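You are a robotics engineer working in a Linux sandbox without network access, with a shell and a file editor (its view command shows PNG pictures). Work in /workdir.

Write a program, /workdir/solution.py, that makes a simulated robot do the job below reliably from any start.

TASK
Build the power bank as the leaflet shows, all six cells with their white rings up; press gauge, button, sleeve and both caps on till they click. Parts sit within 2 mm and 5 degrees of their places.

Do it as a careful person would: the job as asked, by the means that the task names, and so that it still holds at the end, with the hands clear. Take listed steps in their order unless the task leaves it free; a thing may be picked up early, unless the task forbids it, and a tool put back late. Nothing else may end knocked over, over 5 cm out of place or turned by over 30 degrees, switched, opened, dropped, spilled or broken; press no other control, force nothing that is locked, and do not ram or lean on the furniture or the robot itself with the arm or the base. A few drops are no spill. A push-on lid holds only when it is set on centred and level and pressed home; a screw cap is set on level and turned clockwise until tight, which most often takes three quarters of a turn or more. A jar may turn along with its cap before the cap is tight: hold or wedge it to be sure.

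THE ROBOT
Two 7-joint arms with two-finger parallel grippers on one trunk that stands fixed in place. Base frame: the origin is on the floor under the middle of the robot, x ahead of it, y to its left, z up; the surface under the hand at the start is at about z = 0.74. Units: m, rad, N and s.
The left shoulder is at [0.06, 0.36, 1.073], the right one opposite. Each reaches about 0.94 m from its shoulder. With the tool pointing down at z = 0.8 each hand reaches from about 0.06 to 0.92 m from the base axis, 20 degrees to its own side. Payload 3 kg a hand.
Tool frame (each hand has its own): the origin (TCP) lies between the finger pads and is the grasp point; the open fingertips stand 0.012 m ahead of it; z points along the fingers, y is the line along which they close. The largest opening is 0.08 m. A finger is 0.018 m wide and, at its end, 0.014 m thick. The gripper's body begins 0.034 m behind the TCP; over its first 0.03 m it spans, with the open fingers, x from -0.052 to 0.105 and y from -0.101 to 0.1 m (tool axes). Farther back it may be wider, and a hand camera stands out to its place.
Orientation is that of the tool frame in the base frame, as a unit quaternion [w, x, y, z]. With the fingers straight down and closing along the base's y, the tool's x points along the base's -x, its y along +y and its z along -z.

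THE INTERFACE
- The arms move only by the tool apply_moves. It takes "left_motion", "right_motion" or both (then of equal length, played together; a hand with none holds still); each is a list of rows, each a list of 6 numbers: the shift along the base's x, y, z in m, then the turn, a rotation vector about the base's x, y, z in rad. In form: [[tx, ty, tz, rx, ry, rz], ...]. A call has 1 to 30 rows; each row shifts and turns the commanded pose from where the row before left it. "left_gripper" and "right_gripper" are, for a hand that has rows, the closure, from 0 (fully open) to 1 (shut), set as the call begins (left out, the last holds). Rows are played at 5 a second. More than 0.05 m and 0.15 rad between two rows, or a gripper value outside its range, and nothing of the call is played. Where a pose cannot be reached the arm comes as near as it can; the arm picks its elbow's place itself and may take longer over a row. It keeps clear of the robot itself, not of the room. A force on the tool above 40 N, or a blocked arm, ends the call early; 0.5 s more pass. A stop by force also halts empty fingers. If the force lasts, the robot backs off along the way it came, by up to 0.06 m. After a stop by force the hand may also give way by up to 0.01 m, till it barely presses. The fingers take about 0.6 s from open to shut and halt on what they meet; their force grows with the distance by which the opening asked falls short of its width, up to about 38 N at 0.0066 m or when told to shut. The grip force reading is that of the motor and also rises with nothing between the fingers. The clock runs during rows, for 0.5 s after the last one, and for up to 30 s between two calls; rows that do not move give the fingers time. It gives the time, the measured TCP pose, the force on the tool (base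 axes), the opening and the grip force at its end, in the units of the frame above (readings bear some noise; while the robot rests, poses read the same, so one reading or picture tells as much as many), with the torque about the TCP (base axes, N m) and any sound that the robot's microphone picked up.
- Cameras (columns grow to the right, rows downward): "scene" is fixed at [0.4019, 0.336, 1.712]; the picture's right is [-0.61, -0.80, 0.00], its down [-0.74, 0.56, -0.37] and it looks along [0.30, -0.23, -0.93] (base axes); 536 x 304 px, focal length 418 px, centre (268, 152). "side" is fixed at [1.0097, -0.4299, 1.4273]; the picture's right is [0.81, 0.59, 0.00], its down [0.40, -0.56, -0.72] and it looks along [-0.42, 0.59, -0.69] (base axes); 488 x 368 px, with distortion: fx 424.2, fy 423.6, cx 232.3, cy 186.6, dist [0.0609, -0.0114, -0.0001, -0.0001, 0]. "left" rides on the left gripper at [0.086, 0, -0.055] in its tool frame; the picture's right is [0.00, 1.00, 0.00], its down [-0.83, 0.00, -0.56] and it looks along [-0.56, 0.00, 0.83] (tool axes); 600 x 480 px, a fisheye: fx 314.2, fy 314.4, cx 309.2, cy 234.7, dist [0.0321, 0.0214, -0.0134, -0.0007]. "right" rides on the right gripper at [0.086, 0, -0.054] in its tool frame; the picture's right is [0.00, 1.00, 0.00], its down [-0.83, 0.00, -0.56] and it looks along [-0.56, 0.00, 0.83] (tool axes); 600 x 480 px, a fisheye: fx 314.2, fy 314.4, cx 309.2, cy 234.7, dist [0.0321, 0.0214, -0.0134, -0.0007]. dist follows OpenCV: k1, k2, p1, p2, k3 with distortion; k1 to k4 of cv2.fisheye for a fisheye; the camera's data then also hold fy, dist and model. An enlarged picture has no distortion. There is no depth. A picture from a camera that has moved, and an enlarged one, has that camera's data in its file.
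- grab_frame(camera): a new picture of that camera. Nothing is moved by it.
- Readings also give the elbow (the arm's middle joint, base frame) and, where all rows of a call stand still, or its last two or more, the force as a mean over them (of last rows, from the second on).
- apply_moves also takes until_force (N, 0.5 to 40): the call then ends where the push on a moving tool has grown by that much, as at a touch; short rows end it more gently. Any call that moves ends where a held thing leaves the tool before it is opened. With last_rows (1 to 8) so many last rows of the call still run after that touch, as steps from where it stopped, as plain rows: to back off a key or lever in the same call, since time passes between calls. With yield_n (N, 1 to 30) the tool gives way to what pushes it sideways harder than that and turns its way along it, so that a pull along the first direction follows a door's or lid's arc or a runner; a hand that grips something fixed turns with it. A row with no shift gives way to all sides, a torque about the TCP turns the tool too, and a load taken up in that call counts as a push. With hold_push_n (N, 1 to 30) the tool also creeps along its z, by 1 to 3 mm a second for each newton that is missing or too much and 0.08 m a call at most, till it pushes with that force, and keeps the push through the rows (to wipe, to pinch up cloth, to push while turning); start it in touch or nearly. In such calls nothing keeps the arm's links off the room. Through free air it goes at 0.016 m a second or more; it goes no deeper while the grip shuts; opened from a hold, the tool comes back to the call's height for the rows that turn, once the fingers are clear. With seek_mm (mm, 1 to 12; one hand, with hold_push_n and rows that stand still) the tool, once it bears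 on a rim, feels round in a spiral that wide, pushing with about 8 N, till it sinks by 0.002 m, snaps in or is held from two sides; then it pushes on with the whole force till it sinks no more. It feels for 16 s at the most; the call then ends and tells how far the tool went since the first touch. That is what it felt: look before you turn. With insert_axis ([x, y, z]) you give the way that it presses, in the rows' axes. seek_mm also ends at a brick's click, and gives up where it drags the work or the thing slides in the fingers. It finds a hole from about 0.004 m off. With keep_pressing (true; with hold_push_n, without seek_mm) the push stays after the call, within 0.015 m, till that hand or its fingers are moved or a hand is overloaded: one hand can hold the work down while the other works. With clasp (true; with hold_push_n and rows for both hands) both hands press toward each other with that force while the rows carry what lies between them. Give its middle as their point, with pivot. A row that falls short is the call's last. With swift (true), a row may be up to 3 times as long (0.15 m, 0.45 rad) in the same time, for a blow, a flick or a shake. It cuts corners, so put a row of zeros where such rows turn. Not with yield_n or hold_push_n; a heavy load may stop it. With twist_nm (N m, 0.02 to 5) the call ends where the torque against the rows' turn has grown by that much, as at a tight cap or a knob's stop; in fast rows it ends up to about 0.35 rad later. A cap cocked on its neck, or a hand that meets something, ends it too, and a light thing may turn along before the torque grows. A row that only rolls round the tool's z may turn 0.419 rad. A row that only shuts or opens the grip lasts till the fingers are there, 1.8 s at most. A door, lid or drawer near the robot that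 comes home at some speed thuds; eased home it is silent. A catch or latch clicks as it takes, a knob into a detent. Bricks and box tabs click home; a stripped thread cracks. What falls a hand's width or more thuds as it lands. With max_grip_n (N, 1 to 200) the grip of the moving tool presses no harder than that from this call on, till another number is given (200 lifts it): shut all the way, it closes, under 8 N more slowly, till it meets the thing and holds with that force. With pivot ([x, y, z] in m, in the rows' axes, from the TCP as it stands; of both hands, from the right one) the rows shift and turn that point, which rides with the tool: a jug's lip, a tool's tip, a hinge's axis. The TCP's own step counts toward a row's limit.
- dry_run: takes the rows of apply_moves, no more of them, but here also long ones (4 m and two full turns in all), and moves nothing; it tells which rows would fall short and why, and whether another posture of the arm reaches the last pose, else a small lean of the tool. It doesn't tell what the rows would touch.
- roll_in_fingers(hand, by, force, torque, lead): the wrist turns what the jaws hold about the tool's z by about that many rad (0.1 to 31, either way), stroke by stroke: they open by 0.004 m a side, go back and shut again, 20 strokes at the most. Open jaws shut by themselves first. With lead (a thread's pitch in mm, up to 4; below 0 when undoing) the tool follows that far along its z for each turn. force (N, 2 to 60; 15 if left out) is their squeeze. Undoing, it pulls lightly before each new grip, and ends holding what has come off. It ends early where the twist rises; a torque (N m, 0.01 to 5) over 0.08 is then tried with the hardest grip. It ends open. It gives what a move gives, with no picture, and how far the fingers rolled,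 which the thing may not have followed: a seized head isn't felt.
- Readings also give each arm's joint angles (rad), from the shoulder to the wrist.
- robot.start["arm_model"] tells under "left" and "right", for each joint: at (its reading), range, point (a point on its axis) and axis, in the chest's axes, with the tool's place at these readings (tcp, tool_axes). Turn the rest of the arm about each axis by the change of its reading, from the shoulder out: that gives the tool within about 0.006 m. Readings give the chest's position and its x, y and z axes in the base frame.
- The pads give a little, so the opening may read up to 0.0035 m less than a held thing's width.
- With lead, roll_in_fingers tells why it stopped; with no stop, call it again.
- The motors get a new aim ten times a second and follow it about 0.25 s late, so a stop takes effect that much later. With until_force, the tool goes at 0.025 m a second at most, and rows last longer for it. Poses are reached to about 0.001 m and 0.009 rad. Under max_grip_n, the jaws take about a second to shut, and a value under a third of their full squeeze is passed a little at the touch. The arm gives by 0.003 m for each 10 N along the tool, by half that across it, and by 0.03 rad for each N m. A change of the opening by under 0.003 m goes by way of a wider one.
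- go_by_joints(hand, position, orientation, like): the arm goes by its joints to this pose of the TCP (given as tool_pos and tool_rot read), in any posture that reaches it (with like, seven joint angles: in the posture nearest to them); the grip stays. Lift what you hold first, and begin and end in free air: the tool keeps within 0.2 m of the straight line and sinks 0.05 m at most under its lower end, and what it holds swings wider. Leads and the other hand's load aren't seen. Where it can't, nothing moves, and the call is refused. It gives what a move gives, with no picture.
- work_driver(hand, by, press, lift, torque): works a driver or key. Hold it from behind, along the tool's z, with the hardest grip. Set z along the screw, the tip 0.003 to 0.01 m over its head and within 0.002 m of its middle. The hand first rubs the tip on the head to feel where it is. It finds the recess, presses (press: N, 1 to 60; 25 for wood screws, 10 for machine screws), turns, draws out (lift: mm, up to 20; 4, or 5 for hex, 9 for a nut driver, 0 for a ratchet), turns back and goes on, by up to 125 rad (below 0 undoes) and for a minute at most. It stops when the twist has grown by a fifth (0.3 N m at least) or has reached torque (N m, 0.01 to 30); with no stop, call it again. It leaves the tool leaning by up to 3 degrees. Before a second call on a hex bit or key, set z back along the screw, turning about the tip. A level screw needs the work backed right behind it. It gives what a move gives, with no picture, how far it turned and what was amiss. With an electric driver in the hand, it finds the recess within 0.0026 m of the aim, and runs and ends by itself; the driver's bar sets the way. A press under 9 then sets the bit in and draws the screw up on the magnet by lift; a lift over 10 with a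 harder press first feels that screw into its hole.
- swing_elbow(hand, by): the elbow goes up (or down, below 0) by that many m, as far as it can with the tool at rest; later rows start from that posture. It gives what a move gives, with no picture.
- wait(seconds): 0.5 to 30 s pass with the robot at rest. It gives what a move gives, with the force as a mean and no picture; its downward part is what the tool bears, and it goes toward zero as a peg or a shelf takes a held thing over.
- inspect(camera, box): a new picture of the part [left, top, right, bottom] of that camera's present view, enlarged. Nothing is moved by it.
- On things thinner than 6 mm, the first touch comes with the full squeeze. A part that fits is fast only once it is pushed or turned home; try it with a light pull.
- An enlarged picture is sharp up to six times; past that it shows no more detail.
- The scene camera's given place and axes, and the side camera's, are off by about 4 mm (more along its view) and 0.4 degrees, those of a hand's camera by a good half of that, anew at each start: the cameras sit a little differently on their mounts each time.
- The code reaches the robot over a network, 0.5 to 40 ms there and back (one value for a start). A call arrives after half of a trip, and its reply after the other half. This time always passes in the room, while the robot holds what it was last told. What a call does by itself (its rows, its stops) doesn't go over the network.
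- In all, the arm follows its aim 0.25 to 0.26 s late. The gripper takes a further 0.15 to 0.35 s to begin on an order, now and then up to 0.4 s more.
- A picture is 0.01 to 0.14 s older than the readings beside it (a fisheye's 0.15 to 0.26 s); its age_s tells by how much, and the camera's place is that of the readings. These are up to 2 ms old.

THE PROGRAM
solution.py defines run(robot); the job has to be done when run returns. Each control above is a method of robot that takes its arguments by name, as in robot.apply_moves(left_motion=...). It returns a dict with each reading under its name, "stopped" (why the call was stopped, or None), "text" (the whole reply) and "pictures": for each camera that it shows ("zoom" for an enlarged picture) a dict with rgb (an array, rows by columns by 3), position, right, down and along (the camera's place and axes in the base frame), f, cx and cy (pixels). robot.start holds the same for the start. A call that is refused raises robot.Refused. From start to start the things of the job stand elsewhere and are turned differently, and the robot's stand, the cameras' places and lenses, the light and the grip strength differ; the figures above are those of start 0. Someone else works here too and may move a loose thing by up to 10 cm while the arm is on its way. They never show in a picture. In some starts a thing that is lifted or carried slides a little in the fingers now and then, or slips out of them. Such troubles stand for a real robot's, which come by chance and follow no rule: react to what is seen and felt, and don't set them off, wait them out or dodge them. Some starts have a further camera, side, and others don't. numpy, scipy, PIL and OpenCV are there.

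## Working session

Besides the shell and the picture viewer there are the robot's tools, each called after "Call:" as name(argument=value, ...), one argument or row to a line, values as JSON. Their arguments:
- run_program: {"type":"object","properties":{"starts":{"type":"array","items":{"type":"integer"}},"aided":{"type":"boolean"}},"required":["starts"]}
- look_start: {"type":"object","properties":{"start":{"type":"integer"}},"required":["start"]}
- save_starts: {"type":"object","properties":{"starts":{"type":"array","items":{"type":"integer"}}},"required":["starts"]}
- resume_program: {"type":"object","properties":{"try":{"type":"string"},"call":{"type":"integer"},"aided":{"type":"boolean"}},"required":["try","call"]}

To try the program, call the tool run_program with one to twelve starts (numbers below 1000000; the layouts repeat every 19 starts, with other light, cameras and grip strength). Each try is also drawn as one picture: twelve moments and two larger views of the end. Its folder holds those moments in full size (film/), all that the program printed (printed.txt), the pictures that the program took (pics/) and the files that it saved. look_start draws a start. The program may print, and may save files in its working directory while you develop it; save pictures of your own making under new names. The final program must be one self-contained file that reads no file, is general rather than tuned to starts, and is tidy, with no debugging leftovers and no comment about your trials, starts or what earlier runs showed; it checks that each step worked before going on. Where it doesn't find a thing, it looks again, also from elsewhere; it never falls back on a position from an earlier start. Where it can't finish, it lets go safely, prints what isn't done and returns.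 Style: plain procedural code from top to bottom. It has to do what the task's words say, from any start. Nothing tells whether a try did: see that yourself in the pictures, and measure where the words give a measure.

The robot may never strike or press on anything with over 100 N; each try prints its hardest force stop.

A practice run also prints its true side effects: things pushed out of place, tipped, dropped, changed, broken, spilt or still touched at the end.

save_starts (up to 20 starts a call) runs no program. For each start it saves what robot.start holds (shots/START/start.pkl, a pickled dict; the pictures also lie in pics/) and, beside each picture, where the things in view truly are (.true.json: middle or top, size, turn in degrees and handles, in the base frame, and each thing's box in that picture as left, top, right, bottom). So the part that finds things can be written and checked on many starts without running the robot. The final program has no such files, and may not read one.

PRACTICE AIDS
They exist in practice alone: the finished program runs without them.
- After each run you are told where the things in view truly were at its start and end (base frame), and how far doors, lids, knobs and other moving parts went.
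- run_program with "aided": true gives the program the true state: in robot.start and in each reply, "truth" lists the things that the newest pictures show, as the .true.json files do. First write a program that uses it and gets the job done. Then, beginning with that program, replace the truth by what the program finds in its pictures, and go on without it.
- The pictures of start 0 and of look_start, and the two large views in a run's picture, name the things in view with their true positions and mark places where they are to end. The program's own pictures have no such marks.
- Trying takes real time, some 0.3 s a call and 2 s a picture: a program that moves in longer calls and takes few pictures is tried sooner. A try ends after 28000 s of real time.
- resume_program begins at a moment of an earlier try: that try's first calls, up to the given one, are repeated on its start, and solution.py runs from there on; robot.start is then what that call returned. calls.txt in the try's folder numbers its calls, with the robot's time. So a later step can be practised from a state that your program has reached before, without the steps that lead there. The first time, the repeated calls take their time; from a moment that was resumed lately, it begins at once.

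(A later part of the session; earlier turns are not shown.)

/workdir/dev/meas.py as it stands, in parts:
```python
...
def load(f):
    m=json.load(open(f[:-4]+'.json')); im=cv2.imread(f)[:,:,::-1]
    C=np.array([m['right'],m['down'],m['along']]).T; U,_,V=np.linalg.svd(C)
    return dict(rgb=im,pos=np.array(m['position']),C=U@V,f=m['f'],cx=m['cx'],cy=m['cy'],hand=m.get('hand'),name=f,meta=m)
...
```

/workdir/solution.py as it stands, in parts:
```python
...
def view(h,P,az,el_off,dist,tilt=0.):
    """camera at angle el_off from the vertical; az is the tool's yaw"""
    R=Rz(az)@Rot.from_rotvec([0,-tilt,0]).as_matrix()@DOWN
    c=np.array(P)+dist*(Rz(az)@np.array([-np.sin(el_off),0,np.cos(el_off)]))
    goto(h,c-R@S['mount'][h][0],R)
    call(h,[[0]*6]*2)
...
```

```bash
cd /workdir; python3 -c "
import sys; sys.path.insert(0,'dev')
from meas import *
v=load('runs/004_start2/hand_0.png')
def bp(u,y):
    d=v['C']@np.array([(u[0]*1.25-v['cx'])/v['f'],(u[1]*1.25-v['cy'])/v['f'],1]); t=(y-v['pos'][1])/d[1]; p=v['pos']+t*d
    return np.round([(0.62-p[0])*1e3,(1.0-p[2])*1e3],1)
for n,u,y in [('box',(171,265),.105),('box',(205,319),.105),('cam',(366,271),.107),('cam',(386,300),.107),('cam',(338,289),.107),('cam',(357,319),.107),('body',(213,270),.02),('body',(276,285),.02),('body',(216,380),.03),('tip',(229,175),.09),('tip',(257,175),.09),('link7',(191,360),.12),('link7',(294,360),.12)]: print(n,bp(u,y))
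"
mkdir -p src; cat > src/p1_geometry.py <<'EOF'
"""Builds the power bank of the leaflet with the two arms and their hand cameras.

Lengths are in metres, except in the tables of shapes, which are in millimetres.
Poses are 4 x 4 matrices in the base frame. A part's own frame has its origin in the
middle of its underside, x across it, y along it and z up.
"""
import cv2
import numpy as np
from scipy.optimize import least_squares
from scipy.spatial.transform import Rotation

MM = 0.001
TABLE_Z = 0.74
HANDS = ("left", "right")
UP = np.array([0.0, 0.0, 1.0])
DOWN = np.diag([-1.0, 1.0, -1.0])
RANDOM = np.random.default_rng(1)

STATE = {}


class Trouble(Exception):
    """A step didn't work; the caller may look again and repeat it."""


# ---------------------------------------------------------------- poses

def turn(vector):
    return Rotation.from_rotvec(vector).as_matrix()


def yawed(angle):
    c, s = np.cos(angle), np.sin(angle)
    return np.array([[c, -s, 0.0], [s, c, 0.0], [0.0, 0.0, 1.0]])


def rotvec(matrix):
    return Rotation.from_matrix(matrix).as_rotvec()


def pose(position=(0, 0, 0), rotation=np.eye(3)):
    result = np.eye(4)
    result[:3, :3] = rotation
    result[:3, 3] = position
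    return result


def inverse(frame):
    return pose(-frame[:3, 3] @ frame[:3, :3], frame[:3, :3].T)


def into(frame, points):
    """Points of the base frame, given in that frame."""
    return (points - frame[:3, 3]) @ frame[:3, :3]


def out_of(frame, points):
    """Points of that frame, given in the base frame."""
    return points @ frame[:3, :3].T + frame[:3, 3]


def shifted(frame, offset):
    return pose(frame[:3, 3] + offset, frame[:3, :3])


def norm(vectors):
    return np.linalg.norm(vectors, axis=-1)


def unit(vectors):
    return vectors / np.maximum(norm(vectors), 1e-12)[..., None]


def wrapped(angle):
    return (angle + np.pi) % (2 * np.pi) - np.pi


def swing(start, end):
    """The shortest rotation, as a vector, that takes one direction into another."""
    axis = np.cross(start, end)
    if norm(axis) < 1e-9:
        axis = np.cross(start, [0.6, 0.8, 0.0]) * 1e-9
    return unit(axis) * np.arctan2(norm(axis), start @ end)


def tilt_of(frame):
    return np.arccos(np.clip(frame[2, 2], -1, 1))


def yaw_of(frame):
    level = turn(swing(frame[:3, 2], UP)) @ frame[:3, :3]
    return np.arctan2(level[1, 0], level[0, 0])


def grid(*axes):
    return np.stack(np.meshgrid(*axes, indexing="ij"), -1).reshape(-1, len(axes))


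EOF
cat > src/p3_arms.py <<'EOF'
# ---------------------------------------------------------------- the arms

SHOULDER = {"left": np.array([0.06, 0.36, 1.073]), "right": np.array([0.06, -0.36, 1.073])}
SIDE = {"left": 1.0, "right": -1.0}
HOME = {hand: pose([0.40, SIDE[hand] * 0.45, 1.02], DOWN) for hand in HANDS}
UPPER_ARM, FOREARM = 0.3266, 0.3928
STILL = [0.0] * 6


def other(hand):
    return "right" if hand == "left" else "left"


def reading(hand, name):
    return np.array(STATE["reply"][f"{hand}_{name}"])


def tool(hand):
    w, x, y, z = reading(hand, "tool_rot")
    return pose(reading(hand, "tool_pos") + STATE["shift"][hand],
                Rotation.from_quat([x, y, z, w]).as_matrix())


def arm_shape(hand, frames):
    """For tool poses: the wrist's place, the forearm's direction, and whether they are in reach."""
    along, ahead = frames[..., :3, 2], -frames[..., :3, 0]
    flange = frames[..., :3, 3] - 0.207 * along
    wrist = flange
    for _ in range(5):
        span = wrist - SHOULDER[hand]
        distance, out = norm(span), unit(span)
        above = unit(UP - out * out[..., 2:])
        cosine = (FOREARM ** 2 + distance ** 2 - UPPER_ARM ** 2) / (2 * FOREARM * distance)
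        dip = (np.arccos(np.clip(cosine, -1, 1)) + 0.2116)[..., None]
        forearm = out * np.cos(dip) - above * np.sin(dip)
        bend = np.sum(forearm * along, -1)
        across = unit(forearm - along * bend[..., None])
        wrist = flange - 0.088 * across
    roll = -SIDE[hand] * np.arctan2(np.sum(np.cross(across, ahead) * along, -1), np.sum(across * ahead, -1))
    roll = wrapped(roll + 0.785)
    distance = norm(wrist - SHOULDER[hand])
    fine = (distance < 0.714) & (distance > 0.3) & (np.abs(roll) < 2.62) & (bend < 0.97) & (bend > -0.8)
    return wrist, forearm, fine


def tool_angles(hand, frame):
    """The tool's lean from straight down, and its yaw counted the way the last joint has to turn."""
    lean = swing(-UP, frame[:3, 2])
    level = turn(-lean) @ frame[:3, :3] @ DOWN
    out = frame[:3, 3] - SHOULDER[hand]
    middle = np.arctan2(out[1], out[0]) - SIDE[hand] * 0.785
    return lean, middle + wrapped(np.arctan2(level[1, 0], level[0, 0]) - middle)


def between(hand, start, goal, stride=0.04, twist=0.14):
    """Tool poses that lead from one pose to another, the last one included."""
    (lean0, yaw0), (lean1, yaw1) = tool_angles(hand, start), tool_angles(hand, goal)
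    shift = goal[:3, 3] - start[:3, 3]
    count = int(np.ceil(max(norm(shift) / stride, (abs(yaw1 - yaw0) + norm(lean1 - lean0)) / twist, 1)))
    return [pose(start[:3, 3] + part * shift,
                 turn(lean0 + part * (lean1 - lean0)) @ yawed(yaw0 + part * (yaw1 - yaw0)) @ DOWN)
            for part in np.arange(1, count + 1) / count]


def rows_through(start, frames):
    rows = []
    for frame in frames:
        rows.append(np.r_[frame[:3, 3] - start[:3, 3], rotvec(frame[:3, :3] @ start[:3, :3].T)])
        start = frame
    return rows


def send(hand, rows, opening=None, **options):
    """Plays rows and keeps track of the pose that the arm was last told to take."""
    if opening is not None:
        options[f"{hand}_gripper"] = float(np.clip(1 - opening / 0.08, 0, 1))
    options[f"{hand}_motion"] = [[float(value) for value in row] for row in rows]
    reply = STATE["reply"] = STATE["robot"].apply_moves(**options)
    aim, now = STATE["aim"][hand], tool(hand)
    for row in rows:
        aim = pose(aim[:3, 3] + row[:3], turn(row[3:]) @ aim[:3, :3])
    shift, twist = now[:3, 3] - aim[:3, 3], rotvec(now[:3, :3] @ aim[:3, :3].T)
    lost = reply["stopped"] or norm(shift) > 2.5 * MM or norm(twist) > 0.03
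    weight = 1.0 if lost else 0.25
    STATE["aim"][hand] = pose(aim[:3, 3] + weight * shift, turn(weight * twist) @ aim[:3, :3])
    return reply


def move(hand, goals, stride=0.04, rest=1, opening=None, **options):
    """Goes through the poses and checks that the tool got to the last."""
    frames = [STATE["aim"][hand]]
    for goal in goals:
        frames += between(hand, frames[-1], goal, stride)
    rows = rows_through(frames[0], frames[1:]) + [STILL] * rest
    for first in range(0, len(rows), 30):
        reply = send(hand, rows[first:first + 30], opening, **options)
        opening = None
        if reply["stopped"]:
            raise Trouble(f"the {hand} arm was stopped: {reply['stopped']}")
    miss = inverse(goals[-1]) @ tool(hand)
    if norm(miss[:3, 3]) > 4 * MM or norm(rotvec(miss[:3, :3])) > 0.05:
        raise Trouble(f"the {hand} arm fell short")


# ---------------------------------------------------------------- the cameras

def camera_frame(picture):
    axes = np.array([picture["right"], picture["down"], picture["along"]]).T
    return pose(picture["position"], Rotation.from_matrix(axes).as_matrix())


def lens_pixels(hand, frame, points):
    """Where points lie in the whole picture of a hand camera with the tool at that pose."""
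    lens = STATE["lens"][hand]
    local = into(frame @ STATE["mount"][hand], points)
    radius = np.maximum(norm(local[:, :2]), 1e-9)
    angle = np.arctan2(radius, local[:, 2])
    if lens.get("model") == "fisheye":
        spread = angle * (1 + sum(k * angle ** (2 * i + 2) for i, k in enumerate(lens["dist"])))
    else:
        spread = np.tan(np.minimum(angle, 1.4))
    return [lens["cx"], lens["cy"]] + lens["f"] * local[:, :2] * (spread / radius)[:, None]


def shoot(hand, points):
    """An enlarged picture of the region of these points, or None if it is out of view."""
    pixels = lens_pixels(hand, tool(hand), points)
    size = STATE["lens"][hand]["rgb"].shape[1::-1]
    low, high = pixels.min(0), pixels.max(0)
    grow = np.maximum(100 - (high - low), 0) / 2
    low, high = np.maximum(low - grow, 0), np.minimum(high + grow, size)
    if (high - low).min() < 30:
        return None
    box = [int(value) for value in np.r_[low, high]]
    picture = STATE["robot"].inspect(camera=hand, box=box)["pictures"]["zoom"]
    return {"rgb": picture["rgb"], "f": picture["f"], "centre": np.array([picture["cx"], picture["cy"]]),
            "hand": hand, "gap": float(reading(hand, "finger_gap")),
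            "tool": camera_frame(picture) @ inverse(STATE["given_mount"][hand])}


def begin(robot):
    STATE.clear()
    STATE.update(robot=robot, reply=robot.start, shift={hand: np.zeros(3) for hand in HANDS},
                 aim={}, lens={}, mount={}, given_mount={})
    for hand in HANDS:
        picture = robot.start["pictures"].get(hand) or robot.grab_frame(camera=hand)["pictures"][hand]
        STATE["aim"][hand] = tool(hand)
        STATE["lens"][hand] = picture
        STATE["mount"][hand] = STATE["given_mount"][hand] = inverse(tool(hand)) @ camera_frame(picture)


EOF
cat > dev/e5.py <<'EOF'
import pickle,time
def station(hand,camera,yaw,lean=(0,0,0)):
    R=turn(lean)@yawed(yaw)@DOWN
    return pose(np.array(camera)-R@STATE['mount'][hand][:3,3],R)
def run(robot):
    begin(robot); V=[]; t0=time.time()
    for h in HANDS: move(h,[HOME[h]])
    for h,cols in (('right',[-0.16]),('left',[0.08,0.32,0.56])):
        st=[(y,(0.76,y+0.10,1.055),-1.4) for y in cols]+[(y,(0.60,y,1.055),0) for y in cols[::-1]]+[(y,(0.75,y-0.10,1.055),1.25) for y in cols]
        for y,c,yaw in st:
            T=station(h,c,yaw)
            try: move(h,[T],rest=2)
            except Trouble as e: print(e,c,yaw,arm_shape(h,T)[2])
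            for x in (0.635,0.865):
                V.append(shoot(h,grid([x-.125,x,x+.125],[y-.13,y,y+.13],[0.745])))
        if 'truth' in robot.start:
          P=np.array([t for t in robot.start['truth'] if 'yellow' in t['name']][0]['centre'])
          for yaw,lean,off,d in [(-1.2,0,0.45,0.2),(0,0.35,0.25,0.24),(0,-0.35,0.65,0.21),(1.2,0,0.45,0.2)]:
            yaw=yaw-0.4*SIDE[h]
            T=station(h,P+d*yawed(yaw)@[-np.sin(off),0,np.cos(off)],yaw,yawed(yaw)@[0,lean,0])
            try: move(h,[T],rest=2)
            except Trouble as e: print(e,yaw,lean,arm_shape(h,T)[2])
            V.append(shoot(h,P+grid([-.038,.038],[-.028,.028],[0]))); V[-1]['cal']=True
        move(h,[shifted(tool(h),[0,0,1.0-tool(h)[2,3]]),HOME[h]])
    pickle.dump(dict(V=V,mount=STATE['mount'],truth=robot.start.get('truth')),open('survey.pkl','wb'))
    print(time.time()-t0)
EOF
cat src/p1_geometry.py src/p3_arms.py dev/e5.py > solution.py; python3 -m py_compile solution.py; df -h /workdir | tail -1
```

```text
box [-49.3 -44.9]
box [-26.1 -84.1]
cam [ 93.3 -49.2]
cam [111.6 -70. ]
cam [ 74.3 -62. ]
cam [ 91.7 -84.4]
body [-13.8 -37.5]
body [ 19.7 -45. ]
body [ -14.3 -103.8]
tip [-6.4  9.9]
tip [11.1  9.9]
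link7 [ -40.6 -122.7]
link7 [  47.1 -122.5]
/dev/vda        252G  1.6G   80G   2% /
```

Call:
run_program(
  starts=[0,1,2,3,4,5,6,7,9,13],
  aided=true,
)

```text
start 0: the program ran to its end; ended at 73 s after 56 calls; force stops 0; side effects: none; picture: runs/007_start0/film.png
truly, at the start (base frame, m): case foot middle [0.766, 0.156, 0.745], turned -105.0 degrees; green contact board middle [0.785, 0.255, 0.755], turned -90.0 degrees; grey cell spacer middle [0.662, 0.203, 0.75], turned 123.0 degrees; red cell spacer middle [0.839, 0.408, 0.753], turned -96.0 degrees; round cell middle [0.836, 0.164, 0.772], turned 121.0 degrees; round cell middle [0.804, 0.336, 0.777], turned 125.0 degrees; round cell middle [0.867, 0.334, 0.769], turned 69.0 degrees; round cell middle [0.678, 0.477, 0.772], turned -52.0 degrees; round cell middle [0.618, 0.431, 0.777], turned 89.0 degrees; round cell middle [0.636, 0.134, 0.772], turned -62.0 degrees; yellow contact board middle [0.625, 0.052, 0.755], turned -90.0 degrees; blue power board middle [0.587, -0.125, 0.751], turned 158.0 degrees; charge gauge middle [0.742, -0.187, 0.745], turned -71.0 degrees; orange button middle [0.687, -0.184, 0.745], turned 44.0 degrees; case sleeve middle [0.816, 0.068, 0.784], turned 4.0 degrees; top cap middle [0.832, -0.111, 0.748], turned 77.0 degrees
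truly, at the end (base frame, m): case foot middle [0.766, 0.156, 0.745], turned -105.0 degrees; green contact board middle [0.785, 0.255, 0.755], turned -90.0 degrees; grey cell spacer middle [0.662, 0.203, 0.75], turned 123.0 degrees; red cell spacer middle [0.839, 0.408, 0.753], turned -96.0 degrees; round cell middle [0.836, 0.164, 0.772], turned 121.0 degrees; round cell middle [0.804, 0.336, 0.777], turned 125.0 degrees; round cell middle [0.867, 0.334, 0.769], turned 69.0 degrees; round cell middle [0.678, 0.477, 0.772], turned -52.0 degrees; round cell middle [0.618, 0.431, 0.777], turned 89.0 degrees; round cell middle [0.636, 0.134, 0.772], turned -62.0 degrees; yellow contact board middle [0.625, 0.052, 0.755], turned -90.0 degrees; blue power board middle [0.587, -0.125, 0.751], turned 158.0 degrees; charge gauge middle [0.742, -0.187, 0.745], turned -71.0 degrees; orange button middle [0.687, -0.184, 0.745], turned 44.0 degrees; case sleeve middle [0.816, 0.068, 0.784], turned 4.0 degrees; top cap middle [0.832, -0.111, 0.748], turned 77.0 degrees
the left arm fell short (0.76, 0.18, 1.055) -1.4 True
the left arm fell short (0.76, 0.66, 1.055) -1.4 True
167.22788548469543

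start 1: the program ran to its end; ended at 74 s after 56 calls; force stops 0; side effects: none; picture: runs/007_start1/film.png
truly, at the start (base frame, m): case foot middle [0.61, 0.195, 0.745], turned 64.0 degrees; green contact board middle [0.785, 0.305, 0.755], turned -90.0 degrees; grey cell spacer middle [0.613, 0.535, 0.746], turned -130.0 degrees; red cell spacer middle [0.856, 0.51, 0.751], turned 104.0 degrees; round cell middle [0.554, 0.126, 0.772], turned -89.0 degrees; round cell middle [0.773, 0.231, 0.772], turned -156.0 degrees; round cell middle [0.715, 0.303, 0.777], turned 80.0 degrees; round cell middle [0.77, 0.55, 0.772], turned -80.0 degrees; round cell middle [0.934, 0.455, 0.772], turned 98.0 degrees; round cell middle [0.651, 0.29, 0.777], turned 54.0 degrees; yellow contact board middle [0.635, 0.095, 0.755], turned -90.0 degrees; blue power board middle [0.705, 0.225, 0.746], turned 111.0 degrees; charge gauge middle [0.687, -0.086, 0.75], turned 73.0 degrees; orange button middle [0.718, 0.114, 0.75], turned 162.0 degrees; case sleeve middle [0.914, -0.076, 0.78], turned 103.0 degrees; top cap middle [0.799, 0.127, 0.749], turned -18.0 degrees
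truly, at the end (base frame, m): case foot middle [0.61, 0.195, 0.745], turned 64.0 degrees; green contact board middle [0.785, 0.305, 0.755], turned -90.0 degrees; grey cell spacer middle [0.613, 0.535, 0.746], turned -130.0 degrees; red cell spacer middle [0.856, 0.51, 0.751], turned 104.0 degrees; round cell middle [0.554, 0.126, 0.772], turned -89.0 degrees; round cell middle [0.773, 0.231, 0.772], turned -156.0 degrees; round cell middle [0.715, 0.303, 0.777], turned 80.0 degrees; round cell middle [0.77, 0.55, 0.772], turned -80.0 degrees; round cell middle [0.934, 0.455, 0.772], turned 98.0 degrees; round cell middle [0.651, 0.29, 0.777], turned 54.0 degrees; yellow contact board middle [0.635, 0.095, 0.755], turned -90.0 degrees; blue power board middle [0.705, 0.225, 0.746], turned 111.0 degrees; charge gauge middle [0.687, -0.086, 0.75], turned 73.0 degrees; orange button middle [0.718, 0.114, 0.75], turned 162.0 degrees; case sleeve middle [0.914, -0.076, 0.78], turned 103.0 degrees; top cap middle [0.799, 0.127, 0.749], turned -18.0 degrees
171.50011658668518

start 2: the program ran to its end; ended at 72 s after 56 calls; force stops 0; side effects: none; picture: runs/007_start2/film.png
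truly, at the start (base frame, m): case foot middle [0.779, 0.15, 0.745], turned -85.0 degrees; green contact board middle [0.785, 0.255, 0.755], turned -90.0 degrees; grey cell spacer middle [0.785, 0.332, 0.751], turned -90.0 degrees; red cell spacer middle [0.771, 0.42, 0.753], turned -137.0 degrees; round cell middle [0.693, 0.125, 0.772], turned -117.0 degrees; round cell middle [0.616, 0.478, 0.772], turned 15.0 degrees; round cell middle [0.87, 0.287, 0.77], turned -89.0 degrees; round cell middle [0.583, 0.226, 0.777], turned -101.0 degrees; round cell middle [0.795, 0.492, 0.772], turned 33.0 degrees; round cell middle [0.655, 0.334, 0.777], turned -95.0 degrees; yellow contact board middle [0.635, 0.045, 0.755], turned -90.0 degrees; blue power board middle [0.717, 0.229, 0.751], turned -1.0 degrees; charge gauge middle [0.838, -0.106, 0.75], turned 170.0 degrees; orange button middle [0.566, -0.016, 0.745], turned 91.0 degrees; case sleeve middle [0.734, -0.015, 0.785], turned -32.0 degrees; top cap middle [0.704, -0.201, 0.744], turned -78.0 degrees
truly, at the end (base frame, m): case foot middle [0.779, 0.15, 0.745], turned -85.0 degrees; green contact board middle [0.785, 0.255, 0.755], turned -90.0 degrees; grey cell spacer middle [0.785, 0.332, 0.751], turned -90.0 degrees; red cell spacer middle [0.771, 0.42, 0.753], turned -137.0 degrees; round cell middle [0.693, 0.125, 0.772], turned -117.0 degrees; round cell middle [0.616, 0.478, 0.772], turned 15.0 degrees; round cell middle [0.87, 0.287, 0.77], turned -89.0 degrees; round cell middle [0.583, 0.226, 0.777], turned -101.0 degrees; round cell middle [0.795, 0.492, 0.772], turned 33.0 degrees; round cell middle [0.655, 0.334, 0.777], turned -95.0 degrees; yellow contact board middle [0.635, 0.045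, 0.755], turned -90.0 degrees; blue power board middle [0.717, 0.229, 0.751], turned -1.0 degrees; charge gauge middle [0.838, -0.106, 0.75], turned 170.0 degrees; orange button middle [0.566, -0.016, 0.745], turned 91.0 degrees; case sleeve middle [0.734, -0.015, 0.785], turned -32.0 degrees; top cap middle [0.704, -0.201, 0.744], turned -78.0 degrees
164.84971117973328

start 3: the program ran to its end; ended at 73 s after 56 calls; force stops 0; side effects: none; picture: runs/007_start3/film.png
truly, at the start (base frame, m): case foot middle [0.797, 0.149, 0.745], turned -100.0 degrees; green contact board middle [0.785, 0.255, 0.755], turned -90.0 degrees; grey cell spacer middle [0.762, 0.465, 0.749], turned -174.0 degrees; red cell spacer middle [0.585, 0.481, 0.751], turned -146.0 degrees; round cell middle [0.684, 0.154, 0.772], turned -135.0 degrees; round cell middle [0.557, 0.239, 0.772], turned 45.0 degrees; round cell middle [0.883, 0.452, 0.772], turned -125.0 degrees; round cell middle [0.606, 0.198, 0.772], turned -43.0 degrees; round cell middle [0.553, 0.34, 0.772], turned -92.0 degrees; round cell middle [0.707, 0.495, 0.772], turned -25.0 degrees; yellow contact board middle [0.635, 0.045, 0.755], turned -90.0 degrees; blue power board middle [0.788, -0.124, 0.76], turned 125.0 degrees; charge gauge middle [0.724, -0.155, 0.748], turned 47.0 degrees; orange button middle [0.55, -0.044, 0.745], turned 123.0 degrees; case sleeve middle [0.612, 0.128, 0.78], turned 176.0 degrees; top cap middle [0.62, -0.111, 0.749], turned 125.0 degrees
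truly, at the end (base frame, m): case foot middle [0.797, 0.149, 0.745], turned -100.0 degrees; green contact board middle [0.785, 0.255, 0.755], turned -90.0 degrees; grey cell spacer middle [0.762, 0.465, 0.749], turned -174.0 degrees; red cell spacer middle [0.585, 0.481, 0.751], turned -146.0 degrees; round cell middle [0.684, 0.154, 0.772], turned -135.0 degrees; round cell middle [0.557, 0.239, 0.772], turned 45.0 degrees; round cell middle [0.883, 0.452, 0.772], turned -125.0 degrees; round cell middle [0.606, 0.198, 0.772], turned -43.0 degrees; round cell middle [0.553, 0.34, 0.772], turned -92.0 degrees; round cell middle [0.707, 0.495, 0.772], turned -25.0 degrees; yellow contact board middle [0.635, 0.045, 0.755], turned -90.0 degrees; blue power board middle [0.788, -0.124, 0.76], turned 125.0 degrees; charge gauge middle [0.724, -0.155, 0.748], turned 47.0 degrees; orange button middle [0.55, -0.044, 0.745], turned 123.0 degrees; case sleeve middle [0.612, 0.128, 0.78], turned 176.0 degrees; top cap middle [0.62, -0.111, 0.749], turned 125.0 degrees
168.05384850502014

start 4: the program ran to its end; ended at 74 s after 56 calls; force stops 0; side effects: none; picture: runs/007_start4/film.png
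truly, at the start (base frame, m): case foot middle [0.809, 0.166, 0.745], turned -89.0 degrees; green contact board middle [0.785, 0.255, 0.755], turned -90.0 degrees; grey cell spacer middle [0.786, 0.513, 0.746], turned 72.0 degrees; red cell spacer middle [0.709, 0.428, 0.753], turned -120.0 degrees; round cell middle [0.583, 0.507, 0.772], turned 124.0 degrees; round cell middle [0.648, 0.151, 0.772], turned 68.0 degrees; round cell middle [0.723, 0.307, 0.777], turned -12.0 degrees; round cell middle [0.587, 0.291, 0.777], turned -167.0 degrees; round cell middle [0.819, 0.41, 0.777], turned -74.0 degrees; round cell middle [0.934, 0.398, 0.772], turned -137.0 degrees; yellow contact board middle [0.651, 0.067, 0.755], turned -92.0 degrees; blue power board middle [0.632, -0.116, 0.76], turned 11.0 degrees; charge gauge middle [0.78, 0.016, 0.75], turned -111.0 degrees; orange button middle [0.83, -0.087, 0.75], turned -22.0 degrees; case sleeve middle [0.716, -0.194, 0.78], turned 180.0 degrees; top cap middle [0.595, -0.107, 0.747], turned -133.0 degrees
truly, at the end (base frame, m): case foot middle [0.809, 0.166, 0.745], turned -89.0 degrees; green contact board middle [0.785, 0.255, 0.755], turned -90.0 degrees; grey cell spacer middle [0.786, 0.513, 0.746], turned 72.0 degrees; red cell spacer middle [0.709, 0.428, 0.753], turned -120.0 degrees; round cell middle [0.583, 0.507, 0.772], turned 124.0 degrees; round cell middle [0.648, 0.151, 0.772], turned 68.0 degrees; round cell middle [0.723, 0.307, 0.777], turned -12.0 degrees; round cell middle [0.587, 0.291, 0.777], turned -167.0 degrees; round cell middle [0.819, 0.41, 0.777], turned -74.0 degrees; round cell middle [0.934, 0.398, 0.772], turned -137.0 degrees; yellow contact board middle [0.651,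 0.067, 0.755], turned -92.0 degrees; blue power board middle [0.632, -0.116, 0.76], turned 11.0 degrees; charge gauge middle [0.78, 0.016, 0.75], turned -111.0 degrees; case sleeve middle [0.716, -0.194, 0.78], turned 180.0 degrees; top cap middle [0.595, -0.107, 0.747], turned -133.0 degrees; dust cap middle [0.727, 0.154, 0.749], turned 17.0 degrees
172.4228994846344

start 5: the program ran to its end; ended at 73 s after 56 calls; force stops 0; side effects: none; picture: runs/007_start5/film.png
truly, at the start (base frame, m): case foot middle [0.684, 0.165, 0.745], turned -75.0 degrees; green contact board middle [0.785, 0.255, 0.755], turned -90.0 degrees; grey cell spacer middle [0.754, 0.349, 0.751], turned 39.0 degrees; red cell spacer middle [0.845, 0.41, 0.752], turned 0.0 degrees; round cell middle [0.808, 0.116, 0.772], turned 37.0 degrees; round cell middle [0.64, 0.265, 0.777], turned 51.0 degrees; round cell middle [0.606, 0.164, 0.772], turned -166.0 degrees; round cell middle [0.72, 0.25, 0.777], turned -23.0 degrees; round cell middle [0.794, 0.175, 0.772], turned -61.0 degrees; round cell middle [0.73, 0.473, 0.772], turned -17.0 degrees; yellow contact board middle [0.636, 0.045, 0.755], turned -90.0 degrees; blue power board middle [0.582, 0.068, 0.756], turned -130.0 degrees; charge gauge middle [0.692, 0.105, 0.745], turned 166.0 degrees; orange button middle [0.596, -0.2, 0.745], turned 11.0 degrees; case sleeve middle [0.787, -0.176, 0.783], turned 86.0 degrees; top cap middle [0.765, -0.035, 0.749], turned -123.0 degrees
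truly, at the end (base frame, m): case foot middle [0.684, 0.165, 0.745], turned -75.0 degrees; green contact board middle [0.785, 0.255, 0.755], turned -90.0 degrees; grey cell spacer middle [0.754, 0.349, 0.751], turned 39.0 degrees; red cell spacer middle [0.845, 0.41, 0.752], turned 0.0 degrees; round cell middle [0.808, 0.116, 0.772], turned 37.0 degrees; round cell middle [0.64, 0.265, 0.777], turned 51.0 degrees; round cell middle [0.606, 0.164, 0.772], turned -166.0 degrees; round cell middle [0.72, 0.25, 0.777], turned -23.0 degrees; round cell middle [0.794, 0.175, 0.772], turned -61.0 degrees; round cell middle [0.73, 0.473, 0.772], turned -17.0 degrees; yellow contact board middle [0.636, 0.045, 0.755], turned -90.0 degrees; blue power board middle [0.582, 0.068, 0.756], turned -130.0 degrees; charge gauge middle [0.692, 0.105, 0.745], turned 166.0 degrees; orange button middle [0.596, -0.2, 0.745], turned 11.0 degrees; case sleeve middle [0.787, -0.176, 0.783], turned 86.0 degrees; top cap middle [0.765, -0.035, 0.749], turned -123.0 degrees
169.52371740341187

start 6: the program ran to its end; ended at 72 s after 56 calls; force stops 0; side effects: none; picture: runs/007_start6/film.png
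truly, at the start (base frame, m): case foot middle [0.758, 0.145, 0.745], turned -113.0 degrees; green contact board middle [0.785, 0.255, 0.755], turned -90.0 degrees; grey cell spacer middle [0.785, 0.332, 0.751], turned -90.0 degrees; red cell spacer middle [0.807, 0.436, 0.753], turned 77.0 degrees; round cell middle [0.553, 0.367, 0.772], turned -81.0 degrees; round cell middle [0.683, 0.503, 0.772], turned -15.0 degrees; round cell middle [0.615, 0.168, 0.772], turned -178.0 degrees; round cell middle [0.683, 0.119, 0.772], turned -121.0 degrees; round cell middle [0.715, 0.485, 0.749], turned 174.0 degrees; round cell middle [0.723, 0.345, 0.777], turned 140.0 degrees; yellow contact board middle [0.635, 0.045, 0.755], turned -90.0 degrees; blue power board middle [0.635, 0.033, 0.761], turned 18.0 degrees; charge gauge middle [0.856, -0.005, 0.746], turned 66.0 degrees; orange button middle [0.571, -0.076, 0.745], turned -115.0 degrees; case sleeve middle [0.862, -0.16, 0.783], turned 76.0 degrees; top cap middle [0.759, -0.04, 0.749], turned -141.0 degrees
truly, at the end (base frame, m): case foot middle [0.758, 0.145, 0.745], turned -113.0 degrees; green contact board middle [0.785, 0.255, 0.755], turned -90.0 degrees; grey cell spacer middle [0.785, 0.332, 0.751], turned -90.0 degrees; red cell spacer middle [0.807, 0.436, 0.753], turned 77.0 degrees; round cell middle [0.553, 0.367, 0.772], turned -81.0 degrees; round cell middle [0.683, 0.503, 0.772], turned -15.0 degrees; round cell middle [0.615, 0.168, 0.772], turned -178.0 degrees; round cell middle [0.683, 0.119, 0.772], turned -121.0 degrees; round cell middle [0.715, 0.485, 0.749], turned 174.0 degrees; round cell middle [0.723, 0.345, 0.777], turned 140.0 degrees; yellow contact board middle [0.635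, 0.045, 0.755], turned -90.0 degrees; blue power board middle [0.635, 0.033, 0.761], turned 18.0 degrees; charge gauge middle [0.856, -0.005, 0.746], turned 66.0 degrees; orange button middle [0.571, -0.076, 0.745], turned -115.0 degrees; case sleeve middle [0.862, -0.16, 0.783], turned 76.0 degrees; top cap middle [0.759, -0.04, 0.749], turned -141.0 degrees
164.4035792350769

start 7: the program ran to its end; ended at 72 s after 56 calls; force stops 0; side effects: none; picture: runs/007_start7/film.png
truly, at the start (base frame, m): case foot middle [0.747, 0.168, 0.745], turned -99.0 degrees; green contact board middle [0.785, 0.255, 0.755], turned -90.0 degrees; grey cell spacer middle [0.756, 0.336, 0.751], turned -145.0 degrees; red cell spacer middle [0.734, 0.504, 0.748], turned 91.0 degrees; round cell middle [0.786, 0.432, 0.777], turned 75.0 degrees; round cell middle [0.724, 0.234, 0.777], turned -10.0 degrees; round cell middle [0.602, 0.475, 0.772], turned -120.0 degrees; round cell middle [0.605, 0.22, 0.777], turned 34.0 degrees; round cell middle [0.873, 0.398, 0.772], turned 15.0 degrees; round cell middle [0.665, 0.218, 0.777], turned 21.0 degrees; yellow contact board middle [0.635, 0.045, 0.755], turned -90.0 degrees; blue power board middle [0.628, 0.118, 0.756], turned -47.0 degrees; charge gauge middle [0.552, 0.1, 0.745], turned -119.0 degrees; orange button middle [0.924, -0.185, 0.745], turned 165.0 degrees; case sleeve middle [0.712, -0.183, 0.783], turned 20.0 degrees; top cap middle [0.644, 0.113, 0.747], turned 161.0 degrees
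truly, at the end (base frame, m): case foot middle [0.747, 0.168, 0.745], turned -99.0 degrees; green contact board middle [0.785, 0.255, 0.755], turned -90.0 degrees; grey cell spacer middle [0.756, 0.336, 0.751], turned -145.0 degrees; red cell spacer middle [0.734, 0.504, 0.748], turned 91.0 degrees; round cell middle [0.786, 0.432, 0.777], turned 75.0 degrees; round cell middle [0.724, 0.234, 0.777], turned -10.0 degrees; round cell middle [0.602, 0.475, 0.772], turned -120.0 degrees; round cell middle [0.605, 0.22, 0.777], turned 34.0 degrees; round cell middle [0.873, 0.398, 0.772], turned 15.0 degrees; round cell middle [0.665, 0.218, 0.777], turned 21.0 degrees; yellow contact board middle [0.635, 0.045, 0.755], turned -90.0 degrees; blue power board middle [0.628, 0.118, 0.756], turned -47.0 degrees; charge gauge middle [0.552, 0.1, 0.745], turned -119.0 degrees; orange button middle [0.924, -0.185, 0.745], turned 165.0 degrees; case sleeve middle [0.712, -0.183, 0.783], turned 20.0 degrees; top cap middle [0.644, 0.113, 0.747], turned 161.0 degrees
167.0905373096466

start 9: the program crashed; ended at 73 s after 56 calls; force stops 0; side effects: none; picture: runs/007_start9/film.png
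truly, at the start (base frame, m): case foot middle [0.78, 0.176, 0.745], turned -103.0 degrees; green contact board middle [0.79, 0.27, 0.755], turned -92.0 degrees; grey cell spacer middle [0.773, 0.327, 0.751], turned 86.0 degrees; red cell spacer middle [0.853, 0.431, 0.753], turned -152.0 degrees; round cell middle [0.673, 0.182, 0.772], turned 94.0 degrees; round cell middle [0.552, 0.349, 0.772], turned -22.0 degrees; round cell middle [0.779, 0.424, 0.777], turned 79.0 degrees; round cell middle [0.675, 0.134, 0.772], turned -129.0 degrees; round cell middle [0.713, 0.5, 0.772], turned 6.0 degrees; round cell middle [0.601, 0.186, 0.772], turned 75.0 degrees; yellow contact board middle [0.635, 0.045, 0.755], turned -90.0 degrees; blue power board middle [0.577, -0.163, 0.749], turned 50.0 degrees; charge gauge middle [0.884, -0.116, 0.745], turned 49.0 degrees; orange button middle [0.699, 0.001, 0.75], turned -45.0 degrees; case sleeve middle [0.734, -0.089, 0.785], turned -134.0 degrees; top cap middle [0.754, 0.069, 0.749], turned -2.0 degrees
truly, at the end (base frame, m): case foot middle [0.78, 0.176, 0.745], turned -103.0 degrees; green contact board middle [0.79, 0.27, 0.755], turned -92.0 degrees; grey cell spacer middle [0.773, 0.327, 0.751], turned 86.0 degrees; red cell spacer middle [0.853, 0.431, 0.753], turned -152.0 degrees; round cell middle [0.673, 0.182, 0.772], turned 94.0 degrees; round cell middle [0.552, 0.349, 0.772], turned -22.0 degrees; round cell middle [0.779, 0.424, 0.777], turned 79.0 degrees; round cell middle [0.675, 0.134, 0.772], turned -129.0 degrees; round cell middle [0.713, 0.5, 0.772], turned 6.0 degrees; round cell middle [0.601, 0.186, 0.772], turned 75.0 degrees; yellow contact board middle [0.635, 0.045, 0.755],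 turned -90.0 degrees; blue power board middle [0.577, -0.163, 0.749], turned 50.0 degrees; charge gauge middle [0.884, -0.116, 0.745], turned 49.0 degrees; orange button middle [0.699, 0.001, 0.75], turned -45.0 degrees; case sleeve middle [0.734, -0.089, 0.785], turned -134.0 degrees; top cap middle [0.754, 0.069, 0.749], turned -2.0 degrees
the left arm fell short (0.76, 0.66, 1.055) -1.4 True
Traceback (most recent call last):
  File "solution.py", line 273, in run
    move(h,[shifted(tool(h),[0,0,1.0-tool(h)[2,3]]),HOME[h]])
    ~~~~^^^^^^^^^^^^^^^^^^^^^^^^^^^^^^^^^^^^^^^^^^^^^^^^^^^^^
  File "solution.py", line 200, in move
    raise Trouble(f"the {hand} arm fell short")
<run_path>.Trouble: the left arm fell short

start 13: the program ran to its end; ended at 73 s after 56 calls; force stops 0; side effects: none; picture: runs/007_start13/film.png
truly, at the start (base frame, m): case foot middle [0.784, 0.164, 0.745], turned 78.0 degrees; green contact board middle [0.785, 0.255, 0.755], turned -90.0 degrees; grey cell spacer middle [0.628, 0.146, 0.746], turned 157.0 degrees; red cell spacer middle [0.626, 0.493, 0.748], turned -58.0 degrees; round cell middle [0.562, 0.227, 0.772], turned -21.0 degrees; round cell middle [0.701, 0.44, 0.777], turned 11.0 degrees; round cell middle [0.696, 0.132, 0.772], turned -12.0 degrees; round cell middle [0.867, 0.282, 0.769], turned -12.0 degrees; round cell middle [0.834, 0.351, 0.777], turned 10.0 degrees; round cell middle [0.778, 0.307, 0.777], turned -116.0 degrees; yellow contact board middle [0.635, 0.045, 0.755], turned -90.0 degrees; blue power board middle [0.679, -0.076, 0.756], turned 179.0 degrees; charge gauge middle [0.569, -0.138, 0.748], turned 179.0 degrees; orange button middle [0.564, 0.043, 0.745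], turned 133.0 degrees; case sleeve middle [0.829, 0.011, 0.785], turned -176.0 degrees; top cap middle [0.727, 0.062, 0.749], turned -180.0 degrees
truly, at the end (base frame, m): case foot middle [0.784, 0.164, 0.745], turned 78.0 degrees; green contact board middle [0.785, 0.255, 0.755], turned -90.0 degrees; grey cell spacer middle [0.628, 0.146, 0.746], turned 157.0 degrees; red cell spacer middle [0.626, 0.493, 0.748], turned -58.0 degrees; round cell middle [0.562, 0.227, 0.772], turned -21.0 degrees; round cell middle [0.701, 0.44, 0.777], turned 11.0 degrees; round cell middle [0.696, 0.132, 0.772], turned -12.0 degrees; round cell middle [0.867, 0.282, 0.769], turned -12.0 degrees; round cell middle [0.834, 0.351, 0.777], turned 10.0 degrees; round cell middle [0.778, 0.307, 0.777], turned -116.0 degrees; yellow contact board middle [0.635, 0.045, 0.755], turned -90.0 degrees; blue power board middle [0.679, -0.076, 0.756], turned 179.0 degrees; charge gauge middle [0.569, -0.138, 0.748], turned 179.0 degrees; orange button middle [0.564, 0.043, 0.745], turned 133.0 degrees; case sleeve middle [0.829, 0.011, 0.785], turned -176.0 degrees; top cap middle [0.727, 0.062, 0.749], turned -180.0 degrees
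the left arm fell short (0.76, 0.18, 1.055) -1.4 True
the left arm fell short (0.76, 0.42000000000000004, 1.055) -1.4 True
171.96589875221252
```

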